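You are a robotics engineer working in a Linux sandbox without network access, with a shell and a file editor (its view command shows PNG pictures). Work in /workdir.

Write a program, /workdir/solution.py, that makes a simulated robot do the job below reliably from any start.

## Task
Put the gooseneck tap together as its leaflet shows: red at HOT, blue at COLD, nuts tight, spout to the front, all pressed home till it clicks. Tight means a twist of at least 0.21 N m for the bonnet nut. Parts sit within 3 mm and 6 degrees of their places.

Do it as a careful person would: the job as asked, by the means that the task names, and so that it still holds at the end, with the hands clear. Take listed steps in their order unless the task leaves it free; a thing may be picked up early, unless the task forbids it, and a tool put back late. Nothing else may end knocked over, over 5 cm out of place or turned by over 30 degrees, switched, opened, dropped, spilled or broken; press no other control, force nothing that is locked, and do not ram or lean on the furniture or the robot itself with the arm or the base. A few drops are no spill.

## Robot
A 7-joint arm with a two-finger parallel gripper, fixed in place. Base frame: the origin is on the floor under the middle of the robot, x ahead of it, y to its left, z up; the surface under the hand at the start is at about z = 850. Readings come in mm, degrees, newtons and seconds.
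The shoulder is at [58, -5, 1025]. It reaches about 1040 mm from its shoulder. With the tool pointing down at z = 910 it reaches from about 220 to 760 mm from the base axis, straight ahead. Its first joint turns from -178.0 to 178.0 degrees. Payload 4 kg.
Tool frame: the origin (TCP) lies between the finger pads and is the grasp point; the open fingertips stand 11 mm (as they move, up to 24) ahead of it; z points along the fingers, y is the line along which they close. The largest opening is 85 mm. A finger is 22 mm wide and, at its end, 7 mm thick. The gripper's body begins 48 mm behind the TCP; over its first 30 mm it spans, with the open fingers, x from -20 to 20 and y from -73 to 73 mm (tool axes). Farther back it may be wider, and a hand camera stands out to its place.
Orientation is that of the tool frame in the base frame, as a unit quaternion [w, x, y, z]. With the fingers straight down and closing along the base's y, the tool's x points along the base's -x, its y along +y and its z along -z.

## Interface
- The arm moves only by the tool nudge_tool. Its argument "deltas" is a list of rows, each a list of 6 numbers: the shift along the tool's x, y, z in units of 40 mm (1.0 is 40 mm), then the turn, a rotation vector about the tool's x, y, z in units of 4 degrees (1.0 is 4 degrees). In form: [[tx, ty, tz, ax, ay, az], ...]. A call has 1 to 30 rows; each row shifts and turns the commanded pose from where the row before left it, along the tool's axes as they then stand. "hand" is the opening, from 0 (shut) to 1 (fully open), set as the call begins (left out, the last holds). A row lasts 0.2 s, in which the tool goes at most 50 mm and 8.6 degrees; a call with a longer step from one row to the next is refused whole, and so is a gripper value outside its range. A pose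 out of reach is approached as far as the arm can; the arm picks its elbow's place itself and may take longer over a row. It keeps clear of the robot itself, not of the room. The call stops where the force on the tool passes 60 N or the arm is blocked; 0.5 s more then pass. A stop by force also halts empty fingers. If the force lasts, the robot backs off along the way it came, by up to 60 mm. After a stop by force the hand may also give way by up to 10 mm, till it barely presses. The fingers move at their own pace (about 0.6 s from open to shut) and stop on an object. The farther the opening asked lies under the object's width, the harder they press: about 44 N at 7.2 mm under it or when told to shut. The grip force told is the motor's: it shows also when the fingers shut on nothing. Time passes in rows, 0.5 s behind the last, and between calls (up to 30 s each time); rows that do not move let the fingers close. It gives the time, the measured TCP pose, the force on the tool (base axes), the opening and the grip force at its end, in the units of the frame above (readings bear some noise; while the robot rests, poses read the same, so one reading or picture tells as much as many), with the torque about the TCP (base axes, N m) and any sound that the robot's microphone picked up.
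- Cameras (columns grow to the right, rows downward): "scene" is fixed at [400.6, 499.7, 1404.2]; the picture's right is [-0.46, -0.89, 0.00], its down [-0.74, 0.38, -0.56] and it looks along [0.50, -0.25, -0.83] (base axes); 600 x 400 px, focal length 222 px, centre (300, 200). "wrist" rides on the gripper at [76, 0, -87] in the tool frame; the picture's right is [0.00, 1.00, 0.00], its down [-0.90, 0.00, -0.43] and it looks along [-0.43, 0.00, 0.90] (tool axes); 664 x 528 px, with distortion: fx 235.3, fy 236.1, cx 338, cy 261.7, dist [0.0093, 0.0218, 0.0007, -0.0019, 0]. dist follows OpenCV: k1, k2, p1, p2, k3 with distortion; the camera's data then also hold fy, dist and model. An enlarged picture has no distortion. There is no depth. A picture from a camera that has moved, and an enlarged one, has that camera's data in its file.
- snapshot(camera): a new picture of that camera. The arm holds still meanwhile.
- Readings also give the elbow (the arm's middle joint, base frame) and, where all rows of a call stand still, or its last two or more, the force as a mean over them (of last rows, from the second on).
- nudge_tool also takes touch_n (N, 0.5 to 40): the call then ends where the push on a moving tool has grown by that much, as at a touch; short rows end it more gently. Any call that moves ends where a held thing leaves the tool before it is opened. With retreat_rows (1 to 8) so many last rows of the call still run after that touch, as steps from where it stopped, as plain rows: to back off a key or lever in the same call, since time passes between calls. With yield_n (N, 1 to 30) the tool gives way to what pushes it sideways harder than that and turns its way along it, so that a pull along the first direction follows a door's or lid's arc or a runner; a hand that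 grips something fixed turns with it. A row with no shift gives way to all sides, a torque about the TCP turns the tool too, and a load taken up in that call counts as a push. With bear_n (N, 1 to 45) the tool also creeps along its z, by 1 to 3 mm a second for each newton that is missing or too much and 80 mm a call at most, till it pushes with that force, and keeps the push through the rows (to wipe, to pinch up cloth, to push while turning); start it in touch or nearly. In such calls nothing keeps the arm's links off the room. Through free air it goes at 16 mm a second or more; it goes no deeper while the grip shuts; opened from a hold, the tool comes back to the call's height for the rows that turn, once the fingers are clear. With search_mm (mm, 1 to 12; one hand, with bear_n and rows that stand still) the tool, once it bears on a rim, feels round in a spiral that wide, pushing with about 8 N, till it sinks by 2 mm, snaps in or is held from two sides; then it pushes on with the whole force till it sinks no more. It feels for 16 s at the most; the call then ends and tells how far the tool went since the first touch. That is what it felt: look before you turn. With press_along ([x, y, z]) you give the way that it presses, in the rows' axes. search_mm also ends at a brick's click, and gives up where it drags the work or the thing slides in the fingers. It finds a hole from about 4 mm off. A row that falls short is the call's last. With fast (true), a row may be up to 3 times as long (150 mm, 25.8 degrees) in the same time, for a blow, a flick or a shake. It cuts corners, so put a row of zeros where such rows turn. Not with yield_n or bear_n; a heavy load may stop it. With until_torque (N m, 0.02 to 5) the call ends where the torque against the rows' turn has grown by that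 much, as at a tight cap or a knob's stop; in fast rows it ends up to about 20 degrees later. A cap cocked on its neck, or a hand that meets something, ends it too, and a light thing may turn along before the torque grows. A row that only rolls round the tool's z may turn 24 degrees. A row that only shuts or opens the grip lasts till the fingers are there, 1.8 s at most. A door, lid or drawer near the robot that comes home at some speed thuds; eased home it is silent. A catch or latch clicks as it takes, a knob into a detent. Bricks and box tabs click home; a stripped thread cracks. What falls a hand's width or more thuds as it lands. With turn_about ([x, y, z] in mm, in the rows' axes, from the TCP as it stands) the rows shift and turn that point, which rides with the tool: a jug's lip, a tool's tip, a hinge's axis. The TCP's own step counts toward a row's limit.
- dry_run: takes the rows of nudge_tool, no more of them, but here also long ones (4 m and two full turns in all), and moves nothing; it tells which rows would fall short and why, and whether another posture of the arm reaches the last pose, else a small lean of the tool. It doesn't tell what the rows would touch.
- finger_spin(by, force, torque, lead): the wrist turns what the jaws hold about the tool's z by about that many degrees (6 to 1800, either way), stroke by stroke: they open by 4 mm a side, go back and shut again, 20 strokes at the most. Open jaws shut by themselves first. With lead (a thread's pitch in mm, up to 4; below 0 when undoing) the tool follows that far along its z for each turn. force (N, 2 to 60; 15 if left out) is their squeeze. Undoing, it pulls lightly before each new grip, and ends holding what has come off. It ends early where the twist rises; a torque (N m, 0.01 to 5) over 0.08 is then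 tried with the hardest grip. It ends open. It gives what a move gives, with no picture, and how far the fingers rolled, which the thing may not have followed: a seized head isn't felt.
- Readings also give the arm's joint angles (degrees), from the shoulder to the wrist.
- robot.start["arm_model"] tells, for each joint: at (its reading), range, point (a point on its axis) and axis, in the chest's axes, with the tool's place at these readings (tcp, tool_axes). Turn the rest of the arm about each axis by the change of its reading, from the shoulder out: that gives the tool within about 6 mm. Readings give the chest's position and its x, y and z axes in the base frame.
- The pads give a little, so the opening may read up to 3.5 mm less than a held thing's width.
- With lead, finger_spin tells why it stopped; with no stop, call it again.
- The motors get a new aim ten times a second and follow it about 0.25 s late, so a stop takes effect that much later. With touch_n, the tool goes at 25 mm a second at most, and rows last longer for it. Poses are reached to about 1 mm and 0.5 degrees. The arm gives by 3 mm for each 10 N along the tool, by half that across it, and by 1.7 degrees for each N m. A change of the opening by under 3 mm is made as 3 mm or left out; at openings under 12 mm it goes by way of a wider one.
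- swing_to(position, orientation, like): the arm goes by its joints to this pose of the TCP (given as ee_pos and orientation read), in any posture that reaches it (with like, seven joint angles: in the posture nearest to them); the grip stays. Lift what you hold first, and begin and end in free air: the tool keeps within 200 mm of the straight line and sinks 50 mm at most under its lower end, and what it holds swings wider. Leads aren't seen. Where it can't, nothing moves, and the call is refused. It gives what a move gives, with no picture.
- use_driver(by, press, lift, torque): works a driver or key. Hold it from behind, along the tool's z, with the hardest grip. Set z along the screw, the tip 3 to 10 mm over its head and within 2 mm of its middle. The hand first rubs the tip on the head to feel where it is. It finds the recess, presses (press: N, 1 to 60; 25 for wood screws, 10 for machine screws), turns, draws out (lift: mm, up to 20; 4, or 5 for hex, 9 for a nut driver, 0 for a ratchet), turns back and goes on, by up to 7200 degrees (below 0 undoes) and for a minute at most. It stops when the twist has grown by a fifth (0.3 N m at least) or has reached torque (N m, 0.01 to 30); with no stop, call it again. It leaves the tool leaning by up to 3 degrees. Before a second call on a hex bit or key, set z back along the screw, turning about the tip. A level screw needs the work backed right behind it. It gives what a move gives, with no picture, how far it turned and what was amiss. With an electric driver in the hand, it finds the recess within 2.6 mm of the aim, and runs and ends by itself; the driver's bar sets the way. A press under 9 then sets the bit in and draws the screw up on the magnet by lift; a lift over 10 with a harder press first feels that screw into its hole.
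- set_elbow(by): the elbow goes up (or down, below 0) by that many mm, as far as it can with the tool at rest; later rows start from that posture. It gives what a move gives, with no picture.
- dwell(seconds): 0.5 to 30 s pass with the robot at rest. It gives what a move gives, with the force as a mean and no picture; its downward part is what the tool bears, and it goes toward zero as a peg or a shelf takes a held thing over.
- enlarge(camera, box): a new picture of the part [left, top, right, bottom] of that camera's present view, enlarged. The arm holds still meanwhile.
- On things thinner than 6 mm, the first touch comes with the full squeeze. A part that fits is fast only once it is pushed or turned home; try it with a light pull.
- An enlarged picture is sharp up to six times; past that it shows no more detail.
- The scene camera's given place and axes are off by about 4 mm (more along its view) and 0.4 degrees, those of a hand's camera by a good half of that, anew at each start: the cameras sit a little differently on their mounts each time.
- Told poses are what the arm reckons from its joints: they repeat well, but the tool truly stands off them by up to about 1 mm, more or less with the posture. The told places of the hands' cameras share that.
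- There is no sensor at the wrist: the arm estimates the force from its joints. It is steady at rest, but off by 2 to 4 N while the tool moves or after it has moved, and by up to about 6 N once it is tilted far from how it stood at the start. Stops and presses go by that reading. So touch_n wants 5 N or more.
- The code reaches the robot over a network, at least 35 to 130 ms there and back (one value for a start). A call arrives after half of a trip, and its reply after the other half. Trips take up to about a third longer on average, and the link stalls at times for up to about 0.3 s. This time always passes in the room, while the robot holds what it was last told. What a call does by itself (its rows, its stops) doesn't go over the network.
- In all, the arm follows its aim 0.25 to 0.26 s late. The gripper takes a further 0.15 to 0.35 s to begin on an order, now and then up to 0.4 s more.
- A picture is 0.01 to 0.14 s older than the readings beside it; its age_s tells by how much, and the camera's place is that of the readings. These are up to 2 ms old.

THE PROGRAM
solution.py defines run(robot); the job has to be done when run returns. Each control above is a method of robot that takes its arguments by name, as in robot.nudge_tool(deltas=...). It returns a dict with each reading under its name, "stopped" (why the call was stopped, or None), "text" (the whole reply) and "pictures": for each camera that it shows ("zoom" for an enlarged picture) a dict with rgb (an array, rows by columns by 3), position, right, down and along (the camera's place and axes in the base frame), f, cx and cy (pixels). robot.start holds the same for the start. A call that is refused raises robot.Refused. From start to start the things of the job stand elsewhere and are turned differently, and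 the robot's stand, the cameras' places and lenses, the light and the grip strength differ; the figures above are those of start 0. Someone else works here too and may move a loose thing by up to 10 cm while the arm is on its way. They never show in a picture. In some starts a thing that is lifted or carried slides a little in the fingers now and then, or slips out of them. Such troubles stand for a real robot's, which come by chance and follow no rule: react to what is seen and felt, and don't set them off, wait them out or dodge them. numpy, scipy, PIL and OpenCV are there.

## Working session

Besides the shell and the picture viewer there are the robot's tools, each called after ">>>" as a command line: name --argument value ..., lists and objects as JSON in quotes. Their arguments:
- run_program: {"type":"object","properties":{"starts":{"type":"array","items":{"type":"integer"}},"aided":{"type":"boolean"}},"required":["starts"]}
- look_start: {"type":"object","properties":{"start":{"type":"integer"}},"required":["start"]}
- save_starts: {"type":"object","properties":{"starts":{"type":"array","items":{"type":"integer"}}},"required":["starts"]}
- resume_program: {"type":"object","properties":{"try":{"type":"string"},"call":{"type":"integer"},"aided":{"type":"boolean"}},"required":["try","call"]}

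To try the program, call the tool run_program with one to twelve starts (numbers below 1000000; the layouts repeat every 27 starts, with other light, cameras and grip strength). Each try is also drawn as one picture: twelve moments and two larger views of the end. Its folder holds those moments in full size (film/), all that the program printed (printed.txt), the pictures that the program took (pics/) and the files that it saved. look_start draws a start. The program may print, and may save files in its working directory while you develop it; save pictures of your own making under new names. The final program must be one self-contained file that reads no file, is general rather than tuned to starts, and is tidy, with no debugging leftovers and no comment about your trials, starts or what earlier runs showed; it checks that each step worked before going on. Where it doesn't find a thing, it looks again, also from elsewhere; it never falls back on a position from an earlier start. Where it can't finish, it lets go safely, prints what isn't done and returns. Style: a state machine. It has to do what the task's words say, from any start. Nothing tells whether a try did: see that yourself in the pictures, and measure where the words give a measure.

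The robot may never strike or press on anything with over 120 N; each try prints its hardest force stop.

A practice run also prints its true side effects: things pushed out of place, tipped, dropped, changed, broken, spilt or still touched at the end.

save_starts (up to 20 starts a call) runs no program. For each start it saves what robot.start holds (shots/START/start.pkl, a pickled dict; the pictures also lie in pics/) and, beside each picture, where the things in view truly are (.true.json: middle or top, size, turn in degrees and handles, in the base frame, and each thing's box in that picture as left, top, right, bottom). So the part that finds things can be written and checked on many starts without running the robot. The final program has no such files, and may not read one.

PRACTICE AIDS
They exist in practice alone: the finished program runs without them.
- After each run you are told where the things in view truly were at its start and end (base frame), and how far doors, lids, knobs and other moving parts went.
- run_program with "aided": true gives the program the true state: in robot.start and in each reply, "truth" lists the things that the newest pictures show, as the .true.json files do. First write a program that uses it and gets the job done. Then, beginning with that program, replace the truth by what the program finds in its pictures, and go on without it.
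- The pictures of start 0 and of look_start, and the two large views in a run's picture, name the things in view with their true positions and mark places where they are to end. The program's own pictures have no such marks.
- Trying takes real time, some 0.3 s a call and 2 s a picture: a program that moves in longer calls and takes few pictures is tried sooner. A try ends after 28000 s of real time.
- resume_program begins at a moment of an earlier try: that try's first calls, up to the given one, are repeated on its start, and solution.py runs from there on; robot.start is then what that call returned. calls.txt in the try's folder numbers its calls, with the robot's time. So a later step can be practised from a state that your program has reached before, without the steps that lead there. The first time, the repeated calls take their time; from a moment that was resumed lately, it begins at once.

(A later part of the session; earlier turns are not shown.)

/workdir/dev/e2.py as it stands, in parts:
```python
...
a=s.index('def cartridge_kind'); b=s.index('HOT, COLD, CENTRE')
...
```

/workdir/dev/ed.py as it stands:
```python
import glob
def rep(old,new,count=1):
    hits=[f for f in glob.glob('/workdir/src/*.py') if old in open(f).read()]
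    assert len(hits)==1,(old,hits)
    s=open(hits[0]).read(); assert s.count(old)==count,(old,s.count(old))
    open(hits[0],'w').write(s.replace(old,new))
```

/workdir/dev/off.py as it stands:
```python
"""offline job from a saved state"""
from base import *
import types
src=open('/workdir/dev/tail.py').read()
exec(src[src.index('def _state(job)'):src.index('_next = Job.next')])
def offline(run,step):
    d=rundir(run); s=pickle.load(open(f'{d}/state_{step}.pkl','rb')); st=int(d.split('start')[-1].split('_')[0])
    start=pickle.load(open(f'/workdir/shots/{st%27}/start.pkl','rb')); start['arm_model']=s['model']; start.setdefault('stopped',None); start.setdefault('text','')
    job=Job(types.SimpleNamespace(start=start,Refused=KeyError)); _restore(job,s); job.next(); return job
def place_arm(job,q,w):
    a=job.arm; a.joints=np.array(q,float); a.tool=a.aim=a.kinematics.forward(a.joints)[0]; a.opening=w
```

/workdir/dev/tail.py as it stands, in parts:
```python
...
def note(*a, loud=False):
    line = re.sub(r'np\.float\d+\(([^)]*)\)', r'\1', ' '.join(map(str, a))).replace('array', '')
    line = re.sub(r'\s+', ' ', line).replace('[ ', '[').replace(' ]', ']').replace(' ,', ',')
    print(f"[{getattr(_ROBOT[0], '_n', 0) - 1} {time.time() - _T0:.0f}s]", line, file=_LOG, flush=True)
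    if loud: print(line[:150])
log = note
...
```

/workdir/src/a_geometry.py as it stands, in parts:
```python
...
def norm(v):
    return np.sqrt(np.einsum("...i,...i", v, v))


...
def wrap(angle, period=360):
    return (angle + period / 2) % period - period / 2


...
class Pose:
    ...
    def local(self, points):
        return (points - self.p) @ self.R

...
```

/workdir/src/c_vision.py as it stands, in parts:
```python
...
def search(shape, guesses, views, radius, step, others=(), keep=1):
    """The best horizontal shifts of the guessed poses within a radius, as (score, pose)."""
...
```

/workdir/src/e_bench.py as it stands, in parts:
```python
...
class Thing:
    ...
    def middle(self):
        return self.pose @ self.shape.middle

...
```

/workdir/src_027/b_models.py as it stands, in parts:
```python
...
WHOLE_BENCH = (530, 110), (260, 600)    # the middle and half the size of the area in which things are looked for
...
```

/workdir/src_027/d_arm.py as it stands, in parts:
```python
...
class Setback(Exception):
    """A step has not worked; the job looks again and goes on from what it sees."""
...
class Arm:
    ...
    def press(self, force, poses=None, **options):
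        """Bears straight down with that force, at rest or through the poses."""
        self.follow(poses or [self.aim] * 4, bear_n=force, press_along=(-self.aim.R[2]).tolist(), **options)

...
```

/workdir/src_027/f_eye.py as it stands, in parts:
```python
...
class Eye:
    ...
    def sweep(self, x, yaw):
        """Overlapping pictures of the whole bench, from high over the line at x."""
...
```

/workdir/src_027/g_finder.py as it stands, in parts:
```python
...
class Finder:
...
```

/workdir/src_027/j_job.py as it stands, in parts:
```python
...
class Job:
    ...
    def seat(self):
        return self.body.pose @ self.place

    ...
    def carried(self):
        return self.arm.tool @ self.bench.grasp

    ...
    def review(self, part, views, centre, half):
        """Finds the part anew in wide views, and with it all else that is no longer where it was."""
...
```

```bash
cd /workdir/dev; cat > e1.py <<'E'
from ed import rep
rep('seat=42, entry=22, engaged=16,','seat=42, entry=22, engaged=9,')
rep('seat=42, entry=24, engaged=15,','seat=42, entry=24, engaged=12,')
rep('seat=90, entry=14, engaged=9,','seat=90, entry=14, engaged=6,')
rep('''            if not self.clicked:
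                arm.press(float(force))
''','''            if self.clicked:
                break
            arm.press(float(force))
            if norm(self.seat.local(self.carried.p)[:2]) > 5 and not self.clicked:
                raise Setback("the part has slid off its seat")
''')
rep('''        gap, askew = part.pose.p[2] - self.seat.p[2], min(abs(wrap(part.pose.yaw - self.seat.yaw - turn)) for turn in kind.seatings)
        note("check", round(score, 2), self.seat.local(part.pose.p), round(part.pose.tilt, 1), round(askew, 1), self.clicked, self.tight)  #dev
        if score < Finder.LIKELY:
''','''        gap = part.pose.p[2] - self.seat.p[2]
        note("check", round(score, 2), self.seat.local(part.pose.p), round(part.pose.tilt, 1), round(min(abs(wrap(part.pose.yaw - self.seat.yaw - turn)) for turn in kind.seatings), 1), self.clicked, self.tight)  #dev
        if score < Finder.LIKELY or gap < -3:
''')
rep('''            self.review(part, self.sweep(), part.middle[:2], (60, 60))
''','''            self.review(part, self.sweep(), *(WHOLE_BENCH if self.setbacks > 3 else (part.middle[:2], (60, 60))))
''')
E
python e1.py; grep -hE '\] check -?[0-9]' ../runs/02*/log.txt | awk '{print $4, $0}' | sort -n | head -30 | cut -c1-120;  grep -hE '\] check -?[0-9]' ../runs/02*/log.txt | awk '{print $9}' | sort -n | tail -30 | tr '\n' ' '; cat t15.py
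```

```text
0.0 [551 2367s] check 0.0 [0.23 0.13 -1.4] 0.7 0.0 False False
0.0 [586 2470s] check 0.0 [0.04 0.02 -1.34] 0.7 0.1 False False
0.0 [622 2592s] check 0.0 [0.07 0.19 -1.02] 0.3 0.0 False False
0.0 [660 2718s] check 0.0 [0.1 0.04 -1.53] 0.4 0.0 False False
0.09 [515 3067s] check 0.09 [-1.27 -0.27 0.4] 22.7 39.3 False False
0.12 [220 1101s] check 0.12 [0.15 -0.35 24.19] 0.9 0.0 False False
0.13 [418 1801s] check 0.13 [0.11 0.18 4.82] 1.8 0.7 False False
0.19 [320 2046s] check 0.19 [2.31 -1.79 -0.95] 15.5 0.4 False False
0.19 [405 2580s] check 0.19 [1.95 -2.95 -0.34] 14.6 0.1 False False
0.2 [370 2377s] check 0.2 [2.3 3.34 -4.93] 6.7 149.9 False False
0.21 [335 2149s] check 0.21 [5. 5.47 -5.29] 12.7 119.3 False False
0.23 [352 2269s] check 0.23 [-5.63 5.09 -4.23] 12.8 89.0 False False
0.48 [312 1466s] check 0.48 [0.14 0.03 0.11] 0.3 0.8 True False
0.5 [299 1451s] check 0.5 [0.07 -0.1 0.85] 0.7 0.5 True False
0.5 [356 1337s] check 0.5 [0.47 -0.26 1.25] 0.4 0.1 False False
0.51 [342 1723s] check 0.51 [0.09 0.05 0.24] 0.1 0.4 True False
0.52 [291 1426s] check 0.52 [0.01 0.08 0.16] 0.1 0.2 True False
0.52 [340 1548s] check 0.52 [-0.14 -0.38 0.93] 0.6 0.5 False False
0.52 [345 1400s] check 0.52 [0.02 -0.28 0.58] 0.2 0.8 True False
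0.53 [293 1544s] check 0.53 [0.38 0.11 1.59] 0.2 0.5 False False
0.53 [350 1580s] check 0.53 [0.01 -0.28 -0.21] 0.3 0.2 True False
0.53 [366 1366s] check 0.53 [0.18 -0.54 0.42] 0.4 0.4 True False
0.54 [313 1185s] check 0.54 [-0.14 0.12 0.39] 0.3 0.4 True False
0.54 [322 1546s] check 0.54 [0.2 -0.15 0.12] 0.4 0.2 True False
0.54 [335 1212s] check 0.54 [0.01 0.13 0.44] 0.3 0.7 True False
0.54 [350 2121s] check 0.54 [-0. 0.27 0.54] 0.1 0.7 True False
0.54 [660 3392s] check 0.54 [-0.35 0.29 1.88] 0.2 0.3 False False
0.54 [670 3419s] check 0.54 [-0.01 -0.27 0.57] 0.3 0.1 True False
0.55 [303 1581s] check 0.55 [-0.12 -0.02 0.28] 0.4 0.3 True False
0.55 [313 2042s] check 0.55 [-0.18 0.04 1.51] 0.3 0.0 False False
6.5 6.7 6.8 7.0 7.1 7.1 7.1 7.2 7.3 7.4 7.5 7.6 7.8 7.9 7.9 8.0 8.1 8.4 8.4 8.6 8.8 9.2 9.2 9.5 9.8 9.9 39.3 89.0 119.3 149.9 from off import *
import re,base
g=base.Finder.find.__globals__; g['note']=lambda *a,**k: None
for run in sys.argv[1:]:
    V=Views(run); N=sorted(V.info); L=open(rundir(run)+'/log.txt').read().split('#### step ')[1:13]; out=[]
    def pair(n): return [V[N[N.index(n)-1]],V[n]]
    for k,txt in enumerate(L):
        job=offline(run,k); part=job.part
        m=re.search(r'\[(\d+) \d+s\] confirm '+part.kind.name+r' ([\d.]+)',txt)
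        c=re.findall(r'\[(\d+) \d+s\] check ([\d.]+)',txt)
        if not m or not c: continue
        vs=pair(int(m[1])); job.finder.confirm(part,vs); s=job.finder.score(part,part.pose,vs)
        vs=pair(int(c[-1][0])); part.pose=job.seat; sb=job.finder.fit(job.body,job.body.pose,vs,8,(-4,0,4))[0]; s2=job.finder.in_seat(part,job.seat,vs)[0]
        out.append(f'{k}:{s-float(m[2]):+.2f}/{s2-float(c[-1][1]):+.2f}({min(s,s2):.2f},{sb:.2f})')
    print(run[-2:],' '.join(out),flush=True)
```

```bash
cd /workdir/dev; cat > e1.py <<'E'
from ed import rep
rep('if score < Finder.LIKELY or gap < -3:','if score < Finder.FOUND:')
E
python e1.py; cd ..; python - <<'E'
import glob,re,collections
D=collections.defaultdict(list)
for f in sorted(glob.glob('runs/02[0-9]_*/log.txt')):
    k=None
    for l in open(f):
        m=re.search(r'== CHECK (.*)',l)
        if m: k=m[1].replace('hot ','').replace('cold ','')
        m=re.search(r'\] check ([\d.]+) \[.*\] (\S+) (\S+) (\w+) (\w+)',l)
        if m and float(m[1])>.3: D[k].append((float(m[3]),float(m[2]),float(m[1])))
for k,v in D.items(): print(k,len(v),'yaw',sorted(a[0] for a in v)[-6:],'tilt',sorted(a[1] for a in v)[-6:],'score',sorted(a[2] for a in v)[:3])
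E
cd dev; python t15.py 027_start45 027_start61; ./mk.sh; cat mk.sh
```

```text
cartridge 58 yaw [4.2, 4.4, 4.7, 4.7, 6.2, 9.2] tilt [0.4, 0.5, 0.5, 0.5, 0.8, 0.9] score [0.57, 0.59, 0.59]
bonnet nut 64 yaw [8.6, 8.8, 9.2, 9.5, 9.8, 9.9] tilt [0.5, 0.5, 0.5, 0.5, 0.6, 0.8] score [0.61, 0.67, 0.67]
bell cover 57 yaw [0.3, 0.3, 0.4, 0.4, 0.4, 0.5] tilt [1.3, 1.3, 1.4, 1.6, 1.6, 1.7] score [0.63, 0.63, 0.64]
pull rod 28 yaw [0.5, 0.5, 0.5, 0.7, 0.8, 0.8] tilt [3.4, 3.6, 3.6, 3.9, 3.9, 3.9] score [0.58, 0.6, 0.64]
spout 29 yaw [1.0, 1.1, 1.2, 1.2, 1.6, 1.6] tilt [0.2, 0.2, 0.2, 0.2, 0.3, 0.4] score [0.68, 0.71, 0.72]
cross handle 74 yaw [1.0, 1.1, 1.2, 1.2, 1.3, 1.6] tilt [0.4, 0.4, 0.5, 0.5, 0.6, 0.7] score [0.48, 0.5, 0.5]
button 76 yaw [0.1, 0.1, 0.1, 0.1, 0.1, 0.1] tilt [0.7, 0.8, 0.9, 0.9, 1.0, 1.1] score [0.6, 0.63, 0.64]
45 0:+0.00/+0.05(0.67,0.71) 1:-0.00/+0.01(0.72,0.70) 2:+0.00/+0.00(0.72,0.73) 3:+0.00/-0.01(0.73,0.70) 4:-0.00/+0.00(0.60,0.69) 5:-0.00/+0.00(0.57,0.70) 6:+0.00/-0.00(0.71,0.67) 7:-0.01/-0.00(0.79,0.59) 8:+0.00/+0.00(0.60,0.62) 9:+0.00/+0.00(0.57,0.58) 10:+0.00/+0.00(0.71,0.57) 11:-0.00/-0.00(0.74,0.59)
61 0:+0.00/+0.00(0.77,0.75) 1:+0.00/-0.00(0.75,0.72) 2:-0.00/-0.00(0.78,0.77) 3:-0.00/-0.00(0.72,0.69) 4:+0.00/+0.00(0.61,0.74) 5:-0.00/-0.00(0.61,0.67) 6:+0.00/-0.00(0.75,0.69) 7:-0.00/+0.00(0.76,0.62) 8:-0.00/-0.00(0.63,0.61) 9:+0.00/+0.00(0.61,0.62) 10:-0.00/-0.00(0.76,0.60) 11:-0.00/+0.00(0.76,0.63)
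2032 solution.py
#!/bin/bash
# mk.sh [RUN STEP]: development build (resuming at that step of that run); mk.sh final: the plain program
cd /workdir
if [ "$1" = final ]; then cat src/[a-y]_*.py | grep -v '#dev$' > solution.py
else cat src/[a-y]_*.py dev/tail.py > solution.py
  if [ -n "$1" ]; then echo "RESUME='/workdir/runs/$1/state_$2.pkl'" >> solution.py; grep "#### step $2 " runs/$1/log.txt; else echo "RESUME=None" >> solution.py; fi
fi
python3 -m py_compile solution.py && wc -l solution.py
```

```bash
cd /workdir/dev; cat > e1.py <<'E'
from ed import rep
rep('''        down, self.presses = gap < self.DOWN, self.presses + 1
''','''        twisted = kind.clicks and abs(wrap(part.pose.yaw - self.seat.yaw, kind.period or 360)) > 5
        down, self.presses = gap < self.DOWN and not twisted, self.presses + 1
''')
E
python e1.py; ./mk.sh; (while true; do echo $(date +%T) $(free -m | awk '/Mem/{print $3}'); sleep 20; done > /tmp/memlog.txt 2>&1 &) ; echo started
```

```text
2033 solution.py
started
```

>>> run_program --starts '[46,47,49,54,55,56,58,59,60,62,63,64]'

```text
start 46: the program ran to its end; ended at 990 s after 394 calls; force stops 0; side effects: none; picture: runs/028_start46/film.png
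truly, at the start (base frame, mm): tap body middle [630.0, 64.0, 885.0], turned -85.0 degrees; hot cartridge middle [546.0, 234.0, 881.0], turned -134.0 degrees; bell cover middle [604.0, 459.0, 877.0], turned 91.0 degrees; cold cartridge middle [542.0, 184.0, 881.0], turned -97.0 degrees; bell cover middle [695.0, 343.0, 877.0], turned 1.0 degrees; bonnet nut middle [586.0, 303.0, 862.0], turned -101.0 degrees; cross handle middle [492.0, -118.0, 867.0], turned -28.0 degrees; hot button middle [632.0, -272.0, 862.0], turned 77.0 degrees; bonnet nut middle [603.0, 357.0, 862.0], turned 23.0 degrees; cross handle middle [571.0, -291.0, 867.0], turned 179.0 degrees; cold button middle [571.0, -106.0, 862.0], turned -22.0 degrees; gooseneck spout middle [680.0, -181.0, 924.0], turned 5.0 degrees
truly, at the end (base frame, mm): tap body middle [631.0, 65.0, 885.0], turned -85.0 degrees; bell cover middle [627.0, 115.0, 914.0], turned 132.0 degrees; bell cover middle [635.0, 15.0, 914.0], turned 39.0 degrees; drain pull rod middle [651.0, 66.0, 931.0], turned -84.0 degrees; cross handle middle [626.0, 116.0, 952.0], turned -86.0 degrees; hot button middle [626.0, 116.0, 966.0], turned 100.0 degrees; cross handle middle [635.0, 14.0, 952.0], turned 93.0 degrees; cold button middle [635.0, 14.0, 966.0], turned 1.0 degrees; gooseneck spout middle [599.0, 61.0, 962.0], turned -83.0 degrees; gooseneck tap leaflet middle [865.0, 90.0, 983.0], turned -90.0 degrees; tap parts tray middle [600.0, 390.0, 864.0], turned -90.0 degrees
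truly, parts that move: saturday lid of the weekly pill box turns from 0 (shut) to 120 (open) degrees: -0 at the start, -0 to -0 on the way, -0 at the end; friday lid of the weekly pill box turns from 0 (shut) to 120 (open) degrees: -0 at the start, -0 to -0 on the way, -0 at the end; uv sanitizer start button slides from 0 (shut) to 3 (open) mm: -0 at the start, -0 to -0 on the way, -0 at the end; thursday lid of the weekly pill box turns from 0 (shut) to 120 (open) degrees: -0 at the start, -0 to -0 on the way, -0 at the end
The tap is put together.

start 47: the program ran to its end; ended at 1139 s after 472 calls; force stops 0; side effects: none; picture: runs/028_start47/film.png
truly, at the start (base frame, mm): tap body middle [508.0, 162.0, 885.0], turned -66.0 degrees; hot cartridge middle [389.0, 325.0, 881.0], turned 146.0 degrees; bell cover middle [596.0, 493.0, 877.0], turned 3.0 degrees; cold cartridge middle [379.0, 165.0, 881.0], turned 53.0 degrees; bell cover middle [574.0, 569.0, 877.0], turned -146.0 degrees; drain pull rod middle [461.0, 560.0, 894.0], turned -90.0 degrees; bonnet nut middle [499.0, 388.0, 862.0], turned -73.0 degrees; cross handle middle [590.0, 2.0, 867.0], turned -96.0 degrees; hot button middle [489.0, -155.0, 862.0], turned -158.0 degrees; bonnet nut middle [500.0, 485.0, 862.0], turned -90.0 degrees; cross handle middle [448.0, -226.0, 867.0], turned 163.0 degrees; cold button middle [360.0, -89.0, 859.0], turned -87.0 degrees; gooseneck spout middle [581.0, -95.0, 924.0], turned 4.0 degrees; tap parts tray middle [500.0, 490.0, 864.0], turned -90.0 degrees
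truly, at the end (base frame, mm): tap body middle [508.0, 162.0, 885.0], turned -66.0 degrees; bell cover middle [488.0, 209.0, 914.0], turned 29.0 degrees; bell cover middle [530.0, 116.0, 914.0], turned 58.0 degrees; drain pull rod middle [526.0, 170.0, 931.0], turned -83.0 degrees; cross handle middle [529.0, 115.0, 952.0], turned -66.0 degrees; hot button middle [487.0, 209.0, 966.0], turned 172.0 degrees; cross handle middle [487.0, 209.0, 952.0], turned 24.0 degrees; cold button middle [529.0, 115.0, 966.0], turned -132.0 degrees; gooseneck spout middle [478.0, 149.0, 962.0], turned -66.0 degrees; gooseneck tap leaflet middle [765.0, 190.0, 983.0], turned -90.0 degrees; tap parts tray middle [500.0, 490.0, 864.0], turned -90.0 degrees
truly, parts that move: saturday lid of the weekly pill box turns from 0 (shut) to 120 (open) degrees: -0 at the start, -0 to -0 on the way, -0 at the end; friday lid of the weekly pill box turns from 0 (shut) to 120 (open) degrees: -0 at the start, -0 to -0 on the way, -0 at the end
!! SETBACK PICK bell cover the bell cover has slipped out
!! SETBACK SET_DOWN cold button the part has slipped out
The tap is put together.

start 49: the program ran to its end; ended at 980 s after 426 calls; force stops 0; side effects: none; picture: runs/028_start49/film.png
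truly, at the start (base frame, mm): tap body middle [504.0, 100.0, 885.0], turned 81.0 degrees; hot cartridge middle [387.0, 342.0, 886.0], turned 134.0 degrees; bell cover middle [518.0, 378.0, 877.0], turned 159.0 degrees; cold cartridge middle [365.0, 176.0, 881.0], turned 81.0 degrees; bell cover middle [408.0, 493.0, 877.0], turned -100.0 degrees; drain pull rod middle [461.0, 460.0, 894.0], turned -90.0 degrees; bonnet nut middle [500.0, 315.0, 862.0], turned -90.0 degrees; cross handle middle [448.0, -311.0, 867.0], turned 13.0 degrees; hot button middle [523.0, -254.0, 862.0], turned 56.0 degrees; bonnet nut middle [509.0, 437.0, 862.0], turned 91.0 degrees; cross handle middle [397.0, -207.0, 867.0], turned 13.0 degrees; cold button middle [619.0, -60.0, 859.0], turned -3.0 degrees; gooseneck spout middle [578.0, -194.0, 924.0], turned 0.0 degrees; tap parts tray middle [500.0, 390.0, 864.0], turned -90.0 degrees
truly, at the end (base frame, mm): tap body middle [504.0, 100.0, 885.0], turned 80.0 degrees; bell cover middle [513.0, 150.0, 914.0], turned 168.0 degrees; bell cover middle [495.0, 49.0, 914.0], turned -57.0 degrees; drain pull rod middle [483.0, 103.0, 931.0], turned -81.0 degrees; cross handle middle [512.0, 150.0, 952.0], turned -10.0 degrees; hot button middle [495.0, 50.0, 966.0], turned 47.0 degrees; cross handle middle [495.0, 50.0, 952.0], turned 80.0 degrees; cold button middle [512.0, 150.0, 966.0], turned -2.0 degrees; gooseneck spout middle [536.0, 94.0, 962.0], turned 80.0 degrees; gooseneck tap leaflet middle [765.0, 90.0, 983.0], turned -90.0 degrees; tap parts tray middle [500.0, 390.0, 864.0], turned -90.0 degrees; tap trim tray middle [500.0, -209.0, 863.0], turned -90.0 degrees
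truly, parts that move: saturday lid of the weekly pill box turns from 0 (shut) to 120 (open) degrees: -0 at the start, -0 to -0 on the way, -0 at the end; friday lid of the weekly pill box turns from 0 (shut) to 120 (open) degrees: -0 at the start, -0 to -0 on the way, -0 at the end; uv sanitizer start button slides from 0 (shut) to 3 (open) mm: -0 at the start, -0 to -0 on the way, -0 at the end
The tap is put together.

start 54: the program ran to its end; ended at 1273 s after 550 calls; force stops 0; side effects: none; picture: runs/028_start54/film.png
truly, at the start (base frame, mm): tap body middle [548.0, 195.0, 885.0], turned 61.0 degrees; hot cartridge middle [414.0, 434.0, 886.0], turned 151.0 degrees; bell cover middle [568.0, 507.0, 877.0], turned 155.0 degrees; cold cartridge middle [398.0, 247.0, 881.0], turned 138.0 degrees; bell cover middle [543.0, 592.0, 877.0], turned 67.0 degrees; drain pull rod middle [461.0, 560.0, 894.0], turned -90.0 degrees; bonnet nut middle [500.0, 415.0, 862.0], turned -90.0 degrees; cross handle middle [449.0, -11.0, 867.0], turned -143.0 degrees; bonnet nut middle [500.0, 485.0, 862.0], turned -90.0 degrees; cross handle middle [363.0, -128.0, 863.0], turned -21.0 degrees; gooseneck spout middle [576.0, -91.0, 924.0], turned 0.0 degrees
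truly, at the end (base frame, mm): tap body middle [548.0, 195.0, 885.0], turned 60.0 degrees; bell cover middle [524.0, 150.0, 914.0], turned 164.0 degrees; bell cover middle [574.0, 239.0, 914.0], turned 59.0 degrees; drain pull rod middle [532.0, 205.0, 931.0], turned -137.0 degrees; cross handle middle [573.0, 239.0, 952.0], turned -119.0 degrees; hot button middle [523.0, 151.0, 967.0], turned 150.0 degrees; cross handle middle [523.0, 150.0, 952.0], turned 151.0 degrees; cold button middle [573.0, 239.0, 966.0], turned -82.0 degrees; gooseneck spout middle [576.0, 179.0, 962.0], turned 61.0 degrees; gooseneck tap leaflet middle [765.0, 190.0, 983.0], turned -90.0 degrees; tap parts tray middle [500.0, 490.0, 864.0], turned -90.0 degrees
truly, parts that move: saturday lid of the weekly pill box turns from 0 (shut) to 120 (open) degrees: -0 at the start, -0 to -0 on the way, -0 at the end; friday lid of the weekly pill box turns from 0 (shut) to 120 (open) degrees: -0 at the start, -0 to -0 on the way, -0 at the end; uv sanitizer start button slides from 0 (shut) to 3 (open) mm: -0 at the start, -0 to -0 on the way, -0 at the end; uv sanitizer lid turns from 0 (shut) to 105 (open) degrees: -0 at the start, -0 to -0 on the way, -0 at the end; thursday lid of the weekly pill box turns from 0 (shut) to 120 (open) degrees: -0 at the start, -0 to -0 on the way, -0 at the end; wednesday lid of the weekly pill box turns from 0 (shut) to 120 (open) degrees: -0 at the start, -0 to -0 on the way, -0 at the end; battery tester button slides from 0 (shut) to 3 (open) mm: -0 at the start, -0 to -0 on the way, -0 at the end
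!! SETBACK PICK bell cover the bell cover has slipped out
!! SETBACK INSERT pull rod the arm was stopped on its way
!! SETBACK PICK pull rod the pull rod has slipped out
!! SETBACK SET_DOWN hot button the part has slipped out
The tap is put together.

start 55: the program ran to its end; ended at 995 s after 415 calls; force stops 0; side effects: none; picture: runs/028_start55/film.png
truly, at the start (base frame, mm): tap body middle [577.0, 83.0, 885.0], turned 124.0 degrees; hot cartridge middle [451.0, 269.0, 886.0], turned -82.0 degrees; bell cover middle [649.0, 300.0, 877.0], turned -156.0 degrees; cold cartridge middle [495.0, 307.0, 886.0], turned -4.0 degrees; bell cover middle [646.0, 439.0, 877.0], turned 159.0 degrees; drain pull rod middle [509.0, 410.0, 894.0], turned -90.0 degrees; bonnet nut middle [540.0, 285.0, 862.0], turned 109.0 degrees; cross handle middle [428.0, -140.0, 863.0], turned 21.0 degrees; bonnet nut middle [550.0, 335.0, 862.0], turned -90.0 degrees; cross handle middle [505.0, -198.0, 867.0], turned -91.0 degrees; cold button middle [494.0, -349.0, 862.0], turned 77.0 degrees; gooseneck spout middle [629.0, -270.0, 924.0], turned -2.0 degrees; tap trim tray middle [550.0, -283.0, 863.0], turned -92.0 degrees
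truly, at the end (base frame, mm): tap body middle [577.0, 83.0, 885.0], turned 124.0 degrees; bell cover middle [606.0, 41.0, 914.0], turned -176.0 degrees; bell cover middle [549.0, 125.0, 914.0], turned -164.0 degrees; drain pull rod middle [560.0, 71.0, 931.0], turned -91.0 degrees; cross handle middle [606.0, 41.0, 952.0], turned 34.0 degrees; hot button middle [606.0, 41.0, 967.0], turned 134.0 degrees; cross handle middle [548.0, 125.0, 952.0], turned -146.0 degrees; cold button middle [548.0, 125.0, 966.0], turned 75.0 degrees; gooseneck spout middle [604.0, 101.0, 962.0], turned 124.0 degrees; gooseneck tap leaflet middle [812.0, 79.0, 983.0], turned -91.0 degrees; tap trim tray middle [550.0, -283.0, 863.0], turned -92.0 degrees
truly, parts that move: saturday lid of the weekly pill box turns from 0 (shut) to 120 (open) degrees: -0 at the start, -0 to -0 on the way, -0 at the end; friday lid of the weekly pill box turns from 0 (shut) to 120 (open) degrees: -0 at the start, -0 to -0 on the way, -0 at the end; thursday lid of the weekly pill box turns from 0 (shut) to 120 (open) degrees: -0 at the start, -0 to -0 on the way, -0 at the end; uv sanitizer start button slides from 0 (shut) to 3 (open) mm: -0 at the start, -0 to -0 on the way, -0 at the end; uv sanitizer lid turns from 0 (shut) to 105 (open) degrees: -0 at the start, -0 to -0 on the way, -0 at the end
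!! SETBACK PICK bell cover the bell cover is not where it was
The tap is put together.

start 56: the program ran to its end; ended at 1091 s after 462 calls; force stops 0; side effects: none; picture: runs/028_start56/film.png
truly, at the start (base frame, mm): tap body middle [583.0, 109.0, 885.0], turned -104.0 degrees; hot cartridge middle [377.0, 192.0, 881.0], turned 39.0 degrees; bell cover middle [596.0, 358.0, 877.0], turned -54.0 degrees; cold cartridge middle [456.0, 284.0, 881.0], turned -52.0 degrees; bell cover middle [582.0, 511.0, 877.0], turned 113.0 degrees; drain pull rod middle [461.0, 510.0, 894.0], turned -90.0 degrees; bonnet nut middle [500.0, 365.0, 862.0], turned -90.0 degrees; cross handle middle [428.0, -85.0, 867.0], turned -90.0 degrees; hot button middle [358.0, -42.0, 859.0], turned -92.0 degrees; bonnet nut middle [509.0, 513.0, 862.0], turned -172.0 degrees; cross handle middle [470.0, -218.0, 867.0], turned -41.0 degrees; cold button middle [478.0, -10.0, 859.0], turned -175.0 degrees; gooseneck spout middle [578.0, -144.0, 924.0], turned 0.0 degrees; tap trim tray middle [500.0, -160.0, 863.0], turned -90.0 degrees
truly, at the end (base frame, mm): tap body middle [583.0, 109.0, 885.0], turned -104.0 degrees; bell cover middle [595.0, 159.0, 914.0], turned -14.0 degrees; bell cover middle [571.0, 60.0, 914.0], turned 117.0 degrees; drain pull rod middle [603.0, 104.0, 931.0], turned -85.0 degrees; cross handle middle [596.0, 158.0, 952.0], turned -14.0 degrees; hot button middle [596.0, 158.0, 967.0], turned 10.0 degrees; cross handle middle [571.0, 59.0, 952.0], turned 76.0 degrees; cold button middle [571.0, 59.0, 966.0], turned 9.0 degrees; gooseneck spout middle [552.0, 116.0, 962.0], turned -103.0 degrees; gooseneck tap leaflet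 middle [765.0, 140.0, 983.0], turned -90.0 degrees; tap trim tray middle [500.0, -160.0, 863.0], turned -90.0 degrees
truly, parts that move: saturday lid of the weekly pill box turns from 0 (shut) to 120 (open) degrees: -0 at the start, -0 to -0 on the way, -0 at the end; friday lid of the weekly pill box turns from 0 (shut) to 120 (open) degrees: -0 at the start, -0 to -0 on the way, -0 at the end; uv sanitizer start button slides from 0 (shut) to 3 (open) mm: -0 at the start, -0 to -0 on the way, -0 at the end
The tap is put together.

start 58: the program ran to its end; ended at 885 s after 381 calls; force stops 0; side effects: none; picture: runs/028_start58/film.png
truly, at the start (base frame, mm): tap body middle [517.0, 209.0, 885.0], turned 155.0 degrees; hot cartridge middle [377.0, 183.0, 881.0], turned -144.0 degrees; bell cover middle [578.0, 415.0, 877.0], turned -90.0 degrees; cold cartridge middle [362.0, 299.0, 881.0], turned 130.0 degrees; bell cover middle [542.0, 538.0, 877.0], turned -90.0 degrees; drain pull rod middle [461.0, 560.0, 894.0], turned -90.0 degrees; bonnet nut middle [500.0, 415.0, 862.0], turned -90.0 degrees; cross handle middle [410.0, -21.0, 867.0], turned -138.0 degrees; hot button middle [538.0, -177.0, 862.0], turned 135.0 degrees; bonnet nut middle [500.0, 485.0, 862.0], turned -90.0 degrees; cross handle middle [363.0, -161.0, 863.0], turned -83.0 degrees; cold button middle [523.0, -43.0, 862.0], turned 98.0 degrees; gooseneck spout middle [582.0, -79.0, 924.0], turned -3.0 degrees; tap parts tray middle [500.0, 490.0, 864.0], turned -90.0 degrees; gooseneck tap leaflet middle [765.0, 190.0, 983.0], turned -90.0 degrees; tap trim tray middle [503.0, -91.0, 863.0], turned -93.0 degrees
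truly, at the end (base frame, mm): tap body middle [518.0, 209.0, 885.0], turned 156.0 degrees; bell cover middle [565.0, 188.0, 914.0], turned -113.0 degrees; bell cover middle [471.0, 231.0, 914.0], turned -133.0 degrees; drain pull rod middle [508.0, 190.0, 931.0], turned -97.0 degrees; cross handle middle [471.0, 230.0, 952.0], turned -115.0 degrees; hot button middle [564.0, 188.0, 966.0], turned 128.0 degrees; cross handle middle [564.0, 188.0, 952.0], turned -25.0 degrees; cold button middle [471.0, 230.0, 967.0], turned 164.0 degrees; gooseneck spout middle [531.0, 238.0, 962.0], turned 155.0 degrees; gooseneck tap leaflet middle [765.0, 190.0, 983.0], turned -90.0 degrees; tap trim tray middle [503.0, -91.0, 863.0], turned -93.0 degrees
truly, parts that move: saturday lid of the weekly pill box turns from 0 (shut) to 120 (open) degrees: -0 at the start, -0 to -0 on the way, -0 at the end; friday lid of the weekly pill box turns from 0 (shut) to 120 (open) degrees: -0 at the start, -0 to -0 on the way, -0 at the end
The tap is put together.

start 59: the program ran to its end; ended at 1017 s after 451 calls; force stops 0; side effects: none; picture: runs/028_start59/film.png
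truly, at the start (base frame, mm): tap body middle [491.0, 68.0, 885.0], turned 77.0 degrees; hot cartridge middle [394.0, 187.0, 881.0], turned 73.0 degrees; bell cover middle [526.0, 293.0, 877.0], turned -111.0 degrees; cold cartridge middle [361.0, 80.0, 881.0], turned -147.0 degrees; bell cover middle [534.0, 386.0, 877.0], turned 25.0 degrees; drain pull rod middle [411.0, 460.0, 894.0], turned -90.0 degrees; bonnet nut middle [454.0, 328.0, 862.0], turned -117.0 degrees; cross handle middle [345.0, -233.0, 867.0], turned -24.0 degrees; hot button middle [539.0, -121.0, 862.0], turned 38.0 degrees; bonnet nut middle [450.0, 385.0, 862.0], turned -90.0 degrees; cross handle middle [433.0, -309.0, 867.0], turned -96.0 degrees; cold button middle [355.0, -311.0, 862.0], turned 163.0 degrees; gooseneck spout middle [534.0, -197.0, 924.0], turned 3.0 degrees; tap parts tray middle [450.0, 390.0, 864.0], turned -90.0 degrees
truly, at the end (base frame, mm): tap body middle [491.0, 67.0, 885.0], turned 77.0 degrees; bell cover middle [480.0, 18.0, 914.0], turned -70.0 degrees; bell cover middle [503.0, 117.0, 914.0], turned -6.0 degrees; drain pull rod middle [471.0, 72.0, 931.0], turned -67.0 degrees; cross handle middle [479.0, 18.0, 952.0], turned -13.0 degrees; hot button middle [479.0, 18.0, 966.0], turned 164.0 degrees; cross handle middle [503.0, 117.0, 952.0], turned -103.0 degrees; cold button middle [503.0, 117.0, 966.0], turned 114.0 degrees; gooseneck spout middle [522.0, 60.0, 962.0], turned 77.0 degrees; gooseneck tap leaflet middle [715.0, 90.0, 983.0], turned -90.0 degrees; tap parts tray middle [450.0, 390.0, 864.0], turned -90.0 degrees
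truly, parts that move: saturday lid of the weekly pill box turns from 0 (shut) to 120 (open) degrees: -0 at the start, -0 to -0 on the way, -0 at the end; friday lid of the weekly pill box turns from 0 (shut) to 120 (open) degrees: -0 at the start, -0 to -0 on the way, -0 at the end
!! SETBACK PICK hot button the hot button is not where it was
The tap is put together.

start 60: the program ran to its end; ended at 1276 s after 421 calls; force stops 0; side effects: none; picture: runs/028_start60/film.png
truly, at the start (base frame, mm): tap body middle [614.0, 138.0, 885.0], turned -93.0 degrees; hot cartridge middle [438.0, 125.0, 881.0], turned -117.0 degrees; bell cover middle [666.0, 488.0, 877.0], turned -111.0 degrees; cold cartridge middle [520.0, 212.0, 881.0], turned 101.0 degrees; bell cover middle [593.0, 527.0, 877.0], turned 137.0 degrees; drain pull rod middle [529.0, 521.0, 894.0], turned -93.0 degrees; bonnet nut middle [560.0, 374.0, 862.0], turned -93.0 degrees; cross handle middle [502.0, -44.0, 867.0], turned 137.0 degrees; hot button middle [653.0, -205.0, 864.0], turned 84.0 degrees; bonnet nut middle [544.0, 449.0, 862.0], turned -180.0 degrees; cross handle middle [550.0, -216.0, 867.0], turned 63.0 degrees; cold button middle [611.0, -68.0, 862.0], turned 5.0 degrees; gooseneck spout middle [625.0, -149.0, 924.0], turned -3.0 degrees; tap parts tray middle [564.0, 449.0, 864.0], turned -93.0 degrees
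truly, at the end (base frame, mm): tap body middle [614.0, 138.0, 885.0], turned -93.0 degrees; hot cartridge middle [617.0, 189.0, 923.0], turned -93.0 degrees; bell cover middle [556.0, 270.0, 872.0], turned 77.0 degrees; cold cartridge middle [612.0, 88.0, 923.0], turned 86.0 degrees; bell cover middle [617.0, 189.0, 914.0], turned 85.0 degrees; cross handle middle [502.0, -44.0, 867.0], turned 137.0 degrees; hot button middle [653.0, -205.0, 864.0], turned 84.0 degrees; bonnet nut middle [611.0, 87.0, 919.0], turned 17.0 degrees; cross handle middle [550.0, -216.0, 867.0], turned 63.0 degrees; cold button middle [611.0, -68.0, 862.0], turned 5.0 degrees; gooseneck spout middle [625.0, -149.0, 924.0], turned -3.0 degrees; tap trim tray middle [546.0, -160.0, 863.0], turned -93.0 degrees; gooseneck tap leaflet middle [815.0, 140.0, 983.0], turned -90.0 degrees; tap parts tray middle [564.0, 449.0, 864.0], turned -93.0 degrees
truly, parts that move: saturday lid of the weekly pill box turns from 0 (shut) to 120 (open) degrees: -0 at the start, -0 to -0 on the way, -0 at the end; friday lid of the weekly pill box turns from 0 (shut) to 120 (open) degrees: -0 at the start, -0 to -0 on the way, -0 at the end; uv sanitizer start button slides from 0 (shut) to 3 (open) mm: -0 at the start, -0 to -0 on the way, -0 at the end
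!! SETBACK SET_DOWN bell cover the part has slipped out
!! SETBACK INSERT bell cover the arm was stopped on its way
!! SETBACK LOCATE bell cover the bell cover is not to be found
!! SETBACK PICK bell cover there is no way to grip the bell cover
!! SETBACK PICK bell cover there is no way to grip the bell cover
!! SETBACK PICK bell cover there is no way to grip the bell cover
!! SETBACK LOCATE bell cover the bell cover is not to be found
!! SETBACK PICK bell cover there is no way to grip the bell cover
!! SETBACK LOCATE bell cover the bell cover is not to be found
!! SETBACK PICK bell cover there is no way to grip the bell cover
!! SETBACK PICK bell cover there is no way to grip the bell cover
Stopped, because there is no way to grip the bell cover. Not done: bell cover, pull rod, spout, cross handle, cross handle, hot button, cold button.

start 62: the program ran to its end; ended at 1104 s after 482 calls; force stops 0; side effects: none; picture: runs/028_start62/film.png
truly, at the start (base frame, mm): tap body middle [558.0, 200.0, 885.0], turned -67.0 degrees; hot cartridge middle [390.0, 296.0, 881.0], turned -90.0 degrees; bell cover middle [582.0, 446.0, 877.0], turned -91.0 degrees; cold cartridge middle [361.0, 457.0, 881.0], turned -62.0 degrees; bell cover middle [571.0, 596.0, 877.0], turned -53.0 degrees; bonnet nut middle [501.0, 459.0, 862.0], turned -56.0 degrees; cross handle middle [589.0, 50.0, 867.0], turned -91.0 degrees; hot button middle [450.0, 51.0, 862.0], turned 107.0 degrees; bonnet nut middle [506.0, 517.0, 862.0], turned -91.0 degrees; cross handle middle [503.0, -90.0, 867.0], turned -46.0 degrees; cold button middle [441.0, 13.0, 862.0], turned -4.0 degrees; gooseneck spout middle [578.0, -44.0, 924.0], turned 0.0 degrees
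truly, at the end (base frame, mm): tap body middle [558.0, 200.0, 885.0], turned -66.0 degrees; bell cover middle [538.0, 247.0, 914.0], turned -69.0 degrees; bell cover middle [578.0, 153.0, 914.0], turned -136.0 degrees; drain pull rod middle [577.0, 208.0, 931.0], turned -86.0 degrees; cross handle middle [578.0, 153.0, 952.0], turned 23.0 degrees; hot button middle [538.0, 247.0, 966.0], turned 130.0 degrees; cross handle middle [538.0, 247.0, 952.0], turned -66.0 degrees; cold button middle [578.0, 153.0, 966.0], turned -155.0 degrees; gooseneck spout middle [528.0, 188.0, 962.0], turned -67.0 degrees; gooseneck tap leaflet middle [765.0, 240.0, 983.0], turned -90.0 degrees; tap trim tray middle [500.0, -60.0, 863.0], turned -90.0 degrees; gold ring middle [692.0, -225.0, 857.0], turned 90.0 degrees
truly, parts that move: uv sanitizer lid turns from 0 (shut) to 105 (open) degrees: -0 at the start, -0 to -0 on the way, -0 at the end
!! SETBACK PICK cold button the cold button is not where it was
The tap is put together.

start 63: the program ran to its end; ended at 1119 s after 451 calls; force stops 0; side effects: none; picture: runs/028_start63/film.png
truly, at the start (base frame, mm): tap body middle [548.0, -49.0, 885.0], turned 1.0 degrees; hot cartridge middle [470.0, 109.0, 881.0], turned 88.0 degrees; bell cover middle [595.0, 407.0, 877.0], turned 61.0 degrees; cold cartridge middle [409.0, 336.0, 881.0], turned -180.0 degrees; bell cover middle [644.0, 241.0, 877.0], turned 178.0 degrees; drain pull rod middle [521.0, 385.0, 894.0], turned -93.0 degrees; bonnet nut middle [553.0, 238.0, 862.0], turned -93.0 degrees; cross handle middle [530.0, -188.0, 867.0], turned 34.0 degrees; hot button middle [535.0, -340.0, 862.0], turned 104.0 degrees; bonnet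 nut middle [546.0, 320.0, 862.0], turned 143.0 degrees; cross handle middle [461.0, -306.0, 867.0], turned 24.0 degrees; cold button middle [462.0, -243.0, 862.0], turned 10.0 degrees; gooseneck spout middle [634.0, -243.0, 924.0], turned -3.0 degrees; tap parts tray middle [557.0, 313.0, 864.0], turned -93.0 degrees
truly, at the end (base frame, mm): tap body middle [548.0, -49.0, 885.0], turned 1.0 degrees; bell cover middle [599.0, -49.0, 914.0], turned 61.0 degrees; bell cover middle [498.0, -49.0, 914.0], turned 179.0 degrees; drain pull rod middle [547.0, -29.0, 931.0], turned -89.0 degrees; cross handle middle [599.0, -48.0, 952.0], turned 1.0 degrees; hot button middle [497.0, -50.0, 966.0], turned -1.0 degrees; cross handle middle [497.0, -50.0, 952.0], turned 0.0 degrees; cold button middle [600.0, -48.0, 967.0], turned 135.0 degrees; gooseneck spout middle [549.0, -81.0, 962.0], turned 1.0 degrees; gooseneck tap leaflet middle [815.0, 40.0, 983.0], turned -90.0 degrees; tap trim tray middle [555.0, -255.0, 863.0], turned -93.0 degrees; tap parts tray middle [557.0, 313.0, 864.0], turned -93.0 degrees
truly, parts that move: saturday lid of the weekly pill box turns from 0 (shut) to 120 (open) degrees: -0 at the start, -0 to -0 on the way, -0 at the end; friday lid of the weekly pill box turns from 0 (shut) to 120 (open) degrees: -0 at the start, -0 to -0 on the way, -0 at the end; uv sanitizer start button slides from 0 (shut) to 3 (open) mm: -0 at the start, -0 to -0 on the way, -0 at the end
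The tap is put together.

start 64: the program ran to its end; ended at 1135 s after 465 calls; force stops 0; side effects: none; picture: runs/028_start64/film.png
truly, at the start (base frame, mm): tap body middle [654.0, 146.0, 885.0], turned -57.0 degrees; hot cartridge middle [519.0, 106.0, 881.0], turned 165.0 degrees; bell cover middle [660.0, 357.0, 877.0], turned -167.0 degrees; cold cartridge middle [517.0, 323.0, 886.0], turned 134.0 degrees; bell cover middle [695.0, 430.0, 877.0], turned -144.0 degrees; drain pull rod middle [562.0, 512.0, 894.0], turned -87.0 degrees; bonnet nut middle [591.0, 345.0, 862.0], turned -161.0 degrees; cross handle middle [591.0, -249.0, 867.0], turned 151.0 degrees; hot button middle [590.0, -78.0, 862.0], turned -158.0 degrees; bonnet nut middle [604.0, 439.0, 862.0], turned -87.0 degrees; cross handle middle [514.0, -197.0, 867.0], turned -87.0 degrees; cold button middle [609.0, -166.0, 862.0], turned -16.0 degrees; gooseneck spout middle [677.0, -152.0, 924.0], turned -12.0 degrees; tap trim tray middle [598.0, -151.0, 863.0], turned -102.0 degrees
truly, at the end (base frame, mm): tap body middle [654.0, 146.0, 885.0], turned -57.0 degrees; bell cover middle [626.0, 189.0, 914.0], turned -134.0 degrees; bell cover middle [683.0, 104.0, 914.0], turned 85.0 degrees; drain pull rod middle [673.0, 159.0, 931.0], turned -93.0 degrees; cross handle middle [681.0, 104.0, 952.0], turned 33.0 degrees; hot button middle [626.0, 189.0, 966.0], turned -126.0 degrees; cross handle middle [626.0, 189.0, 952.0], turned 33.0 degrees; cold button middle [681.0, 104.0, 966.0], turned 34.0 degrees; gooseneck spout middle [627.0, 128.0, 962.0], turned -56.0 degrees; gooseneck tap leaflet middle [865.0, 140.0, 983.0], turned -90.0 degrees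; tap trim tray middle [598.0, -151.0, 863.0], turned -102.0 degrees
truly, parts that move: uv sanitizer start button slides from 0 (shut) to 3 (open) mm: -0 at the start, -0 to -0 on the way, -0 at the end; saturday lid of the weekly pill box turns from 0 (shut) to 120 (open) degrees: -0 at the start, -0 to -0 on the way, -0 at the end; friday lid of the weekly pill box turns from 0 (shut) to 120 (open) degrees: -0 at the start, -0 to -0 on the way, -0 at the end
The tap is put together.
```

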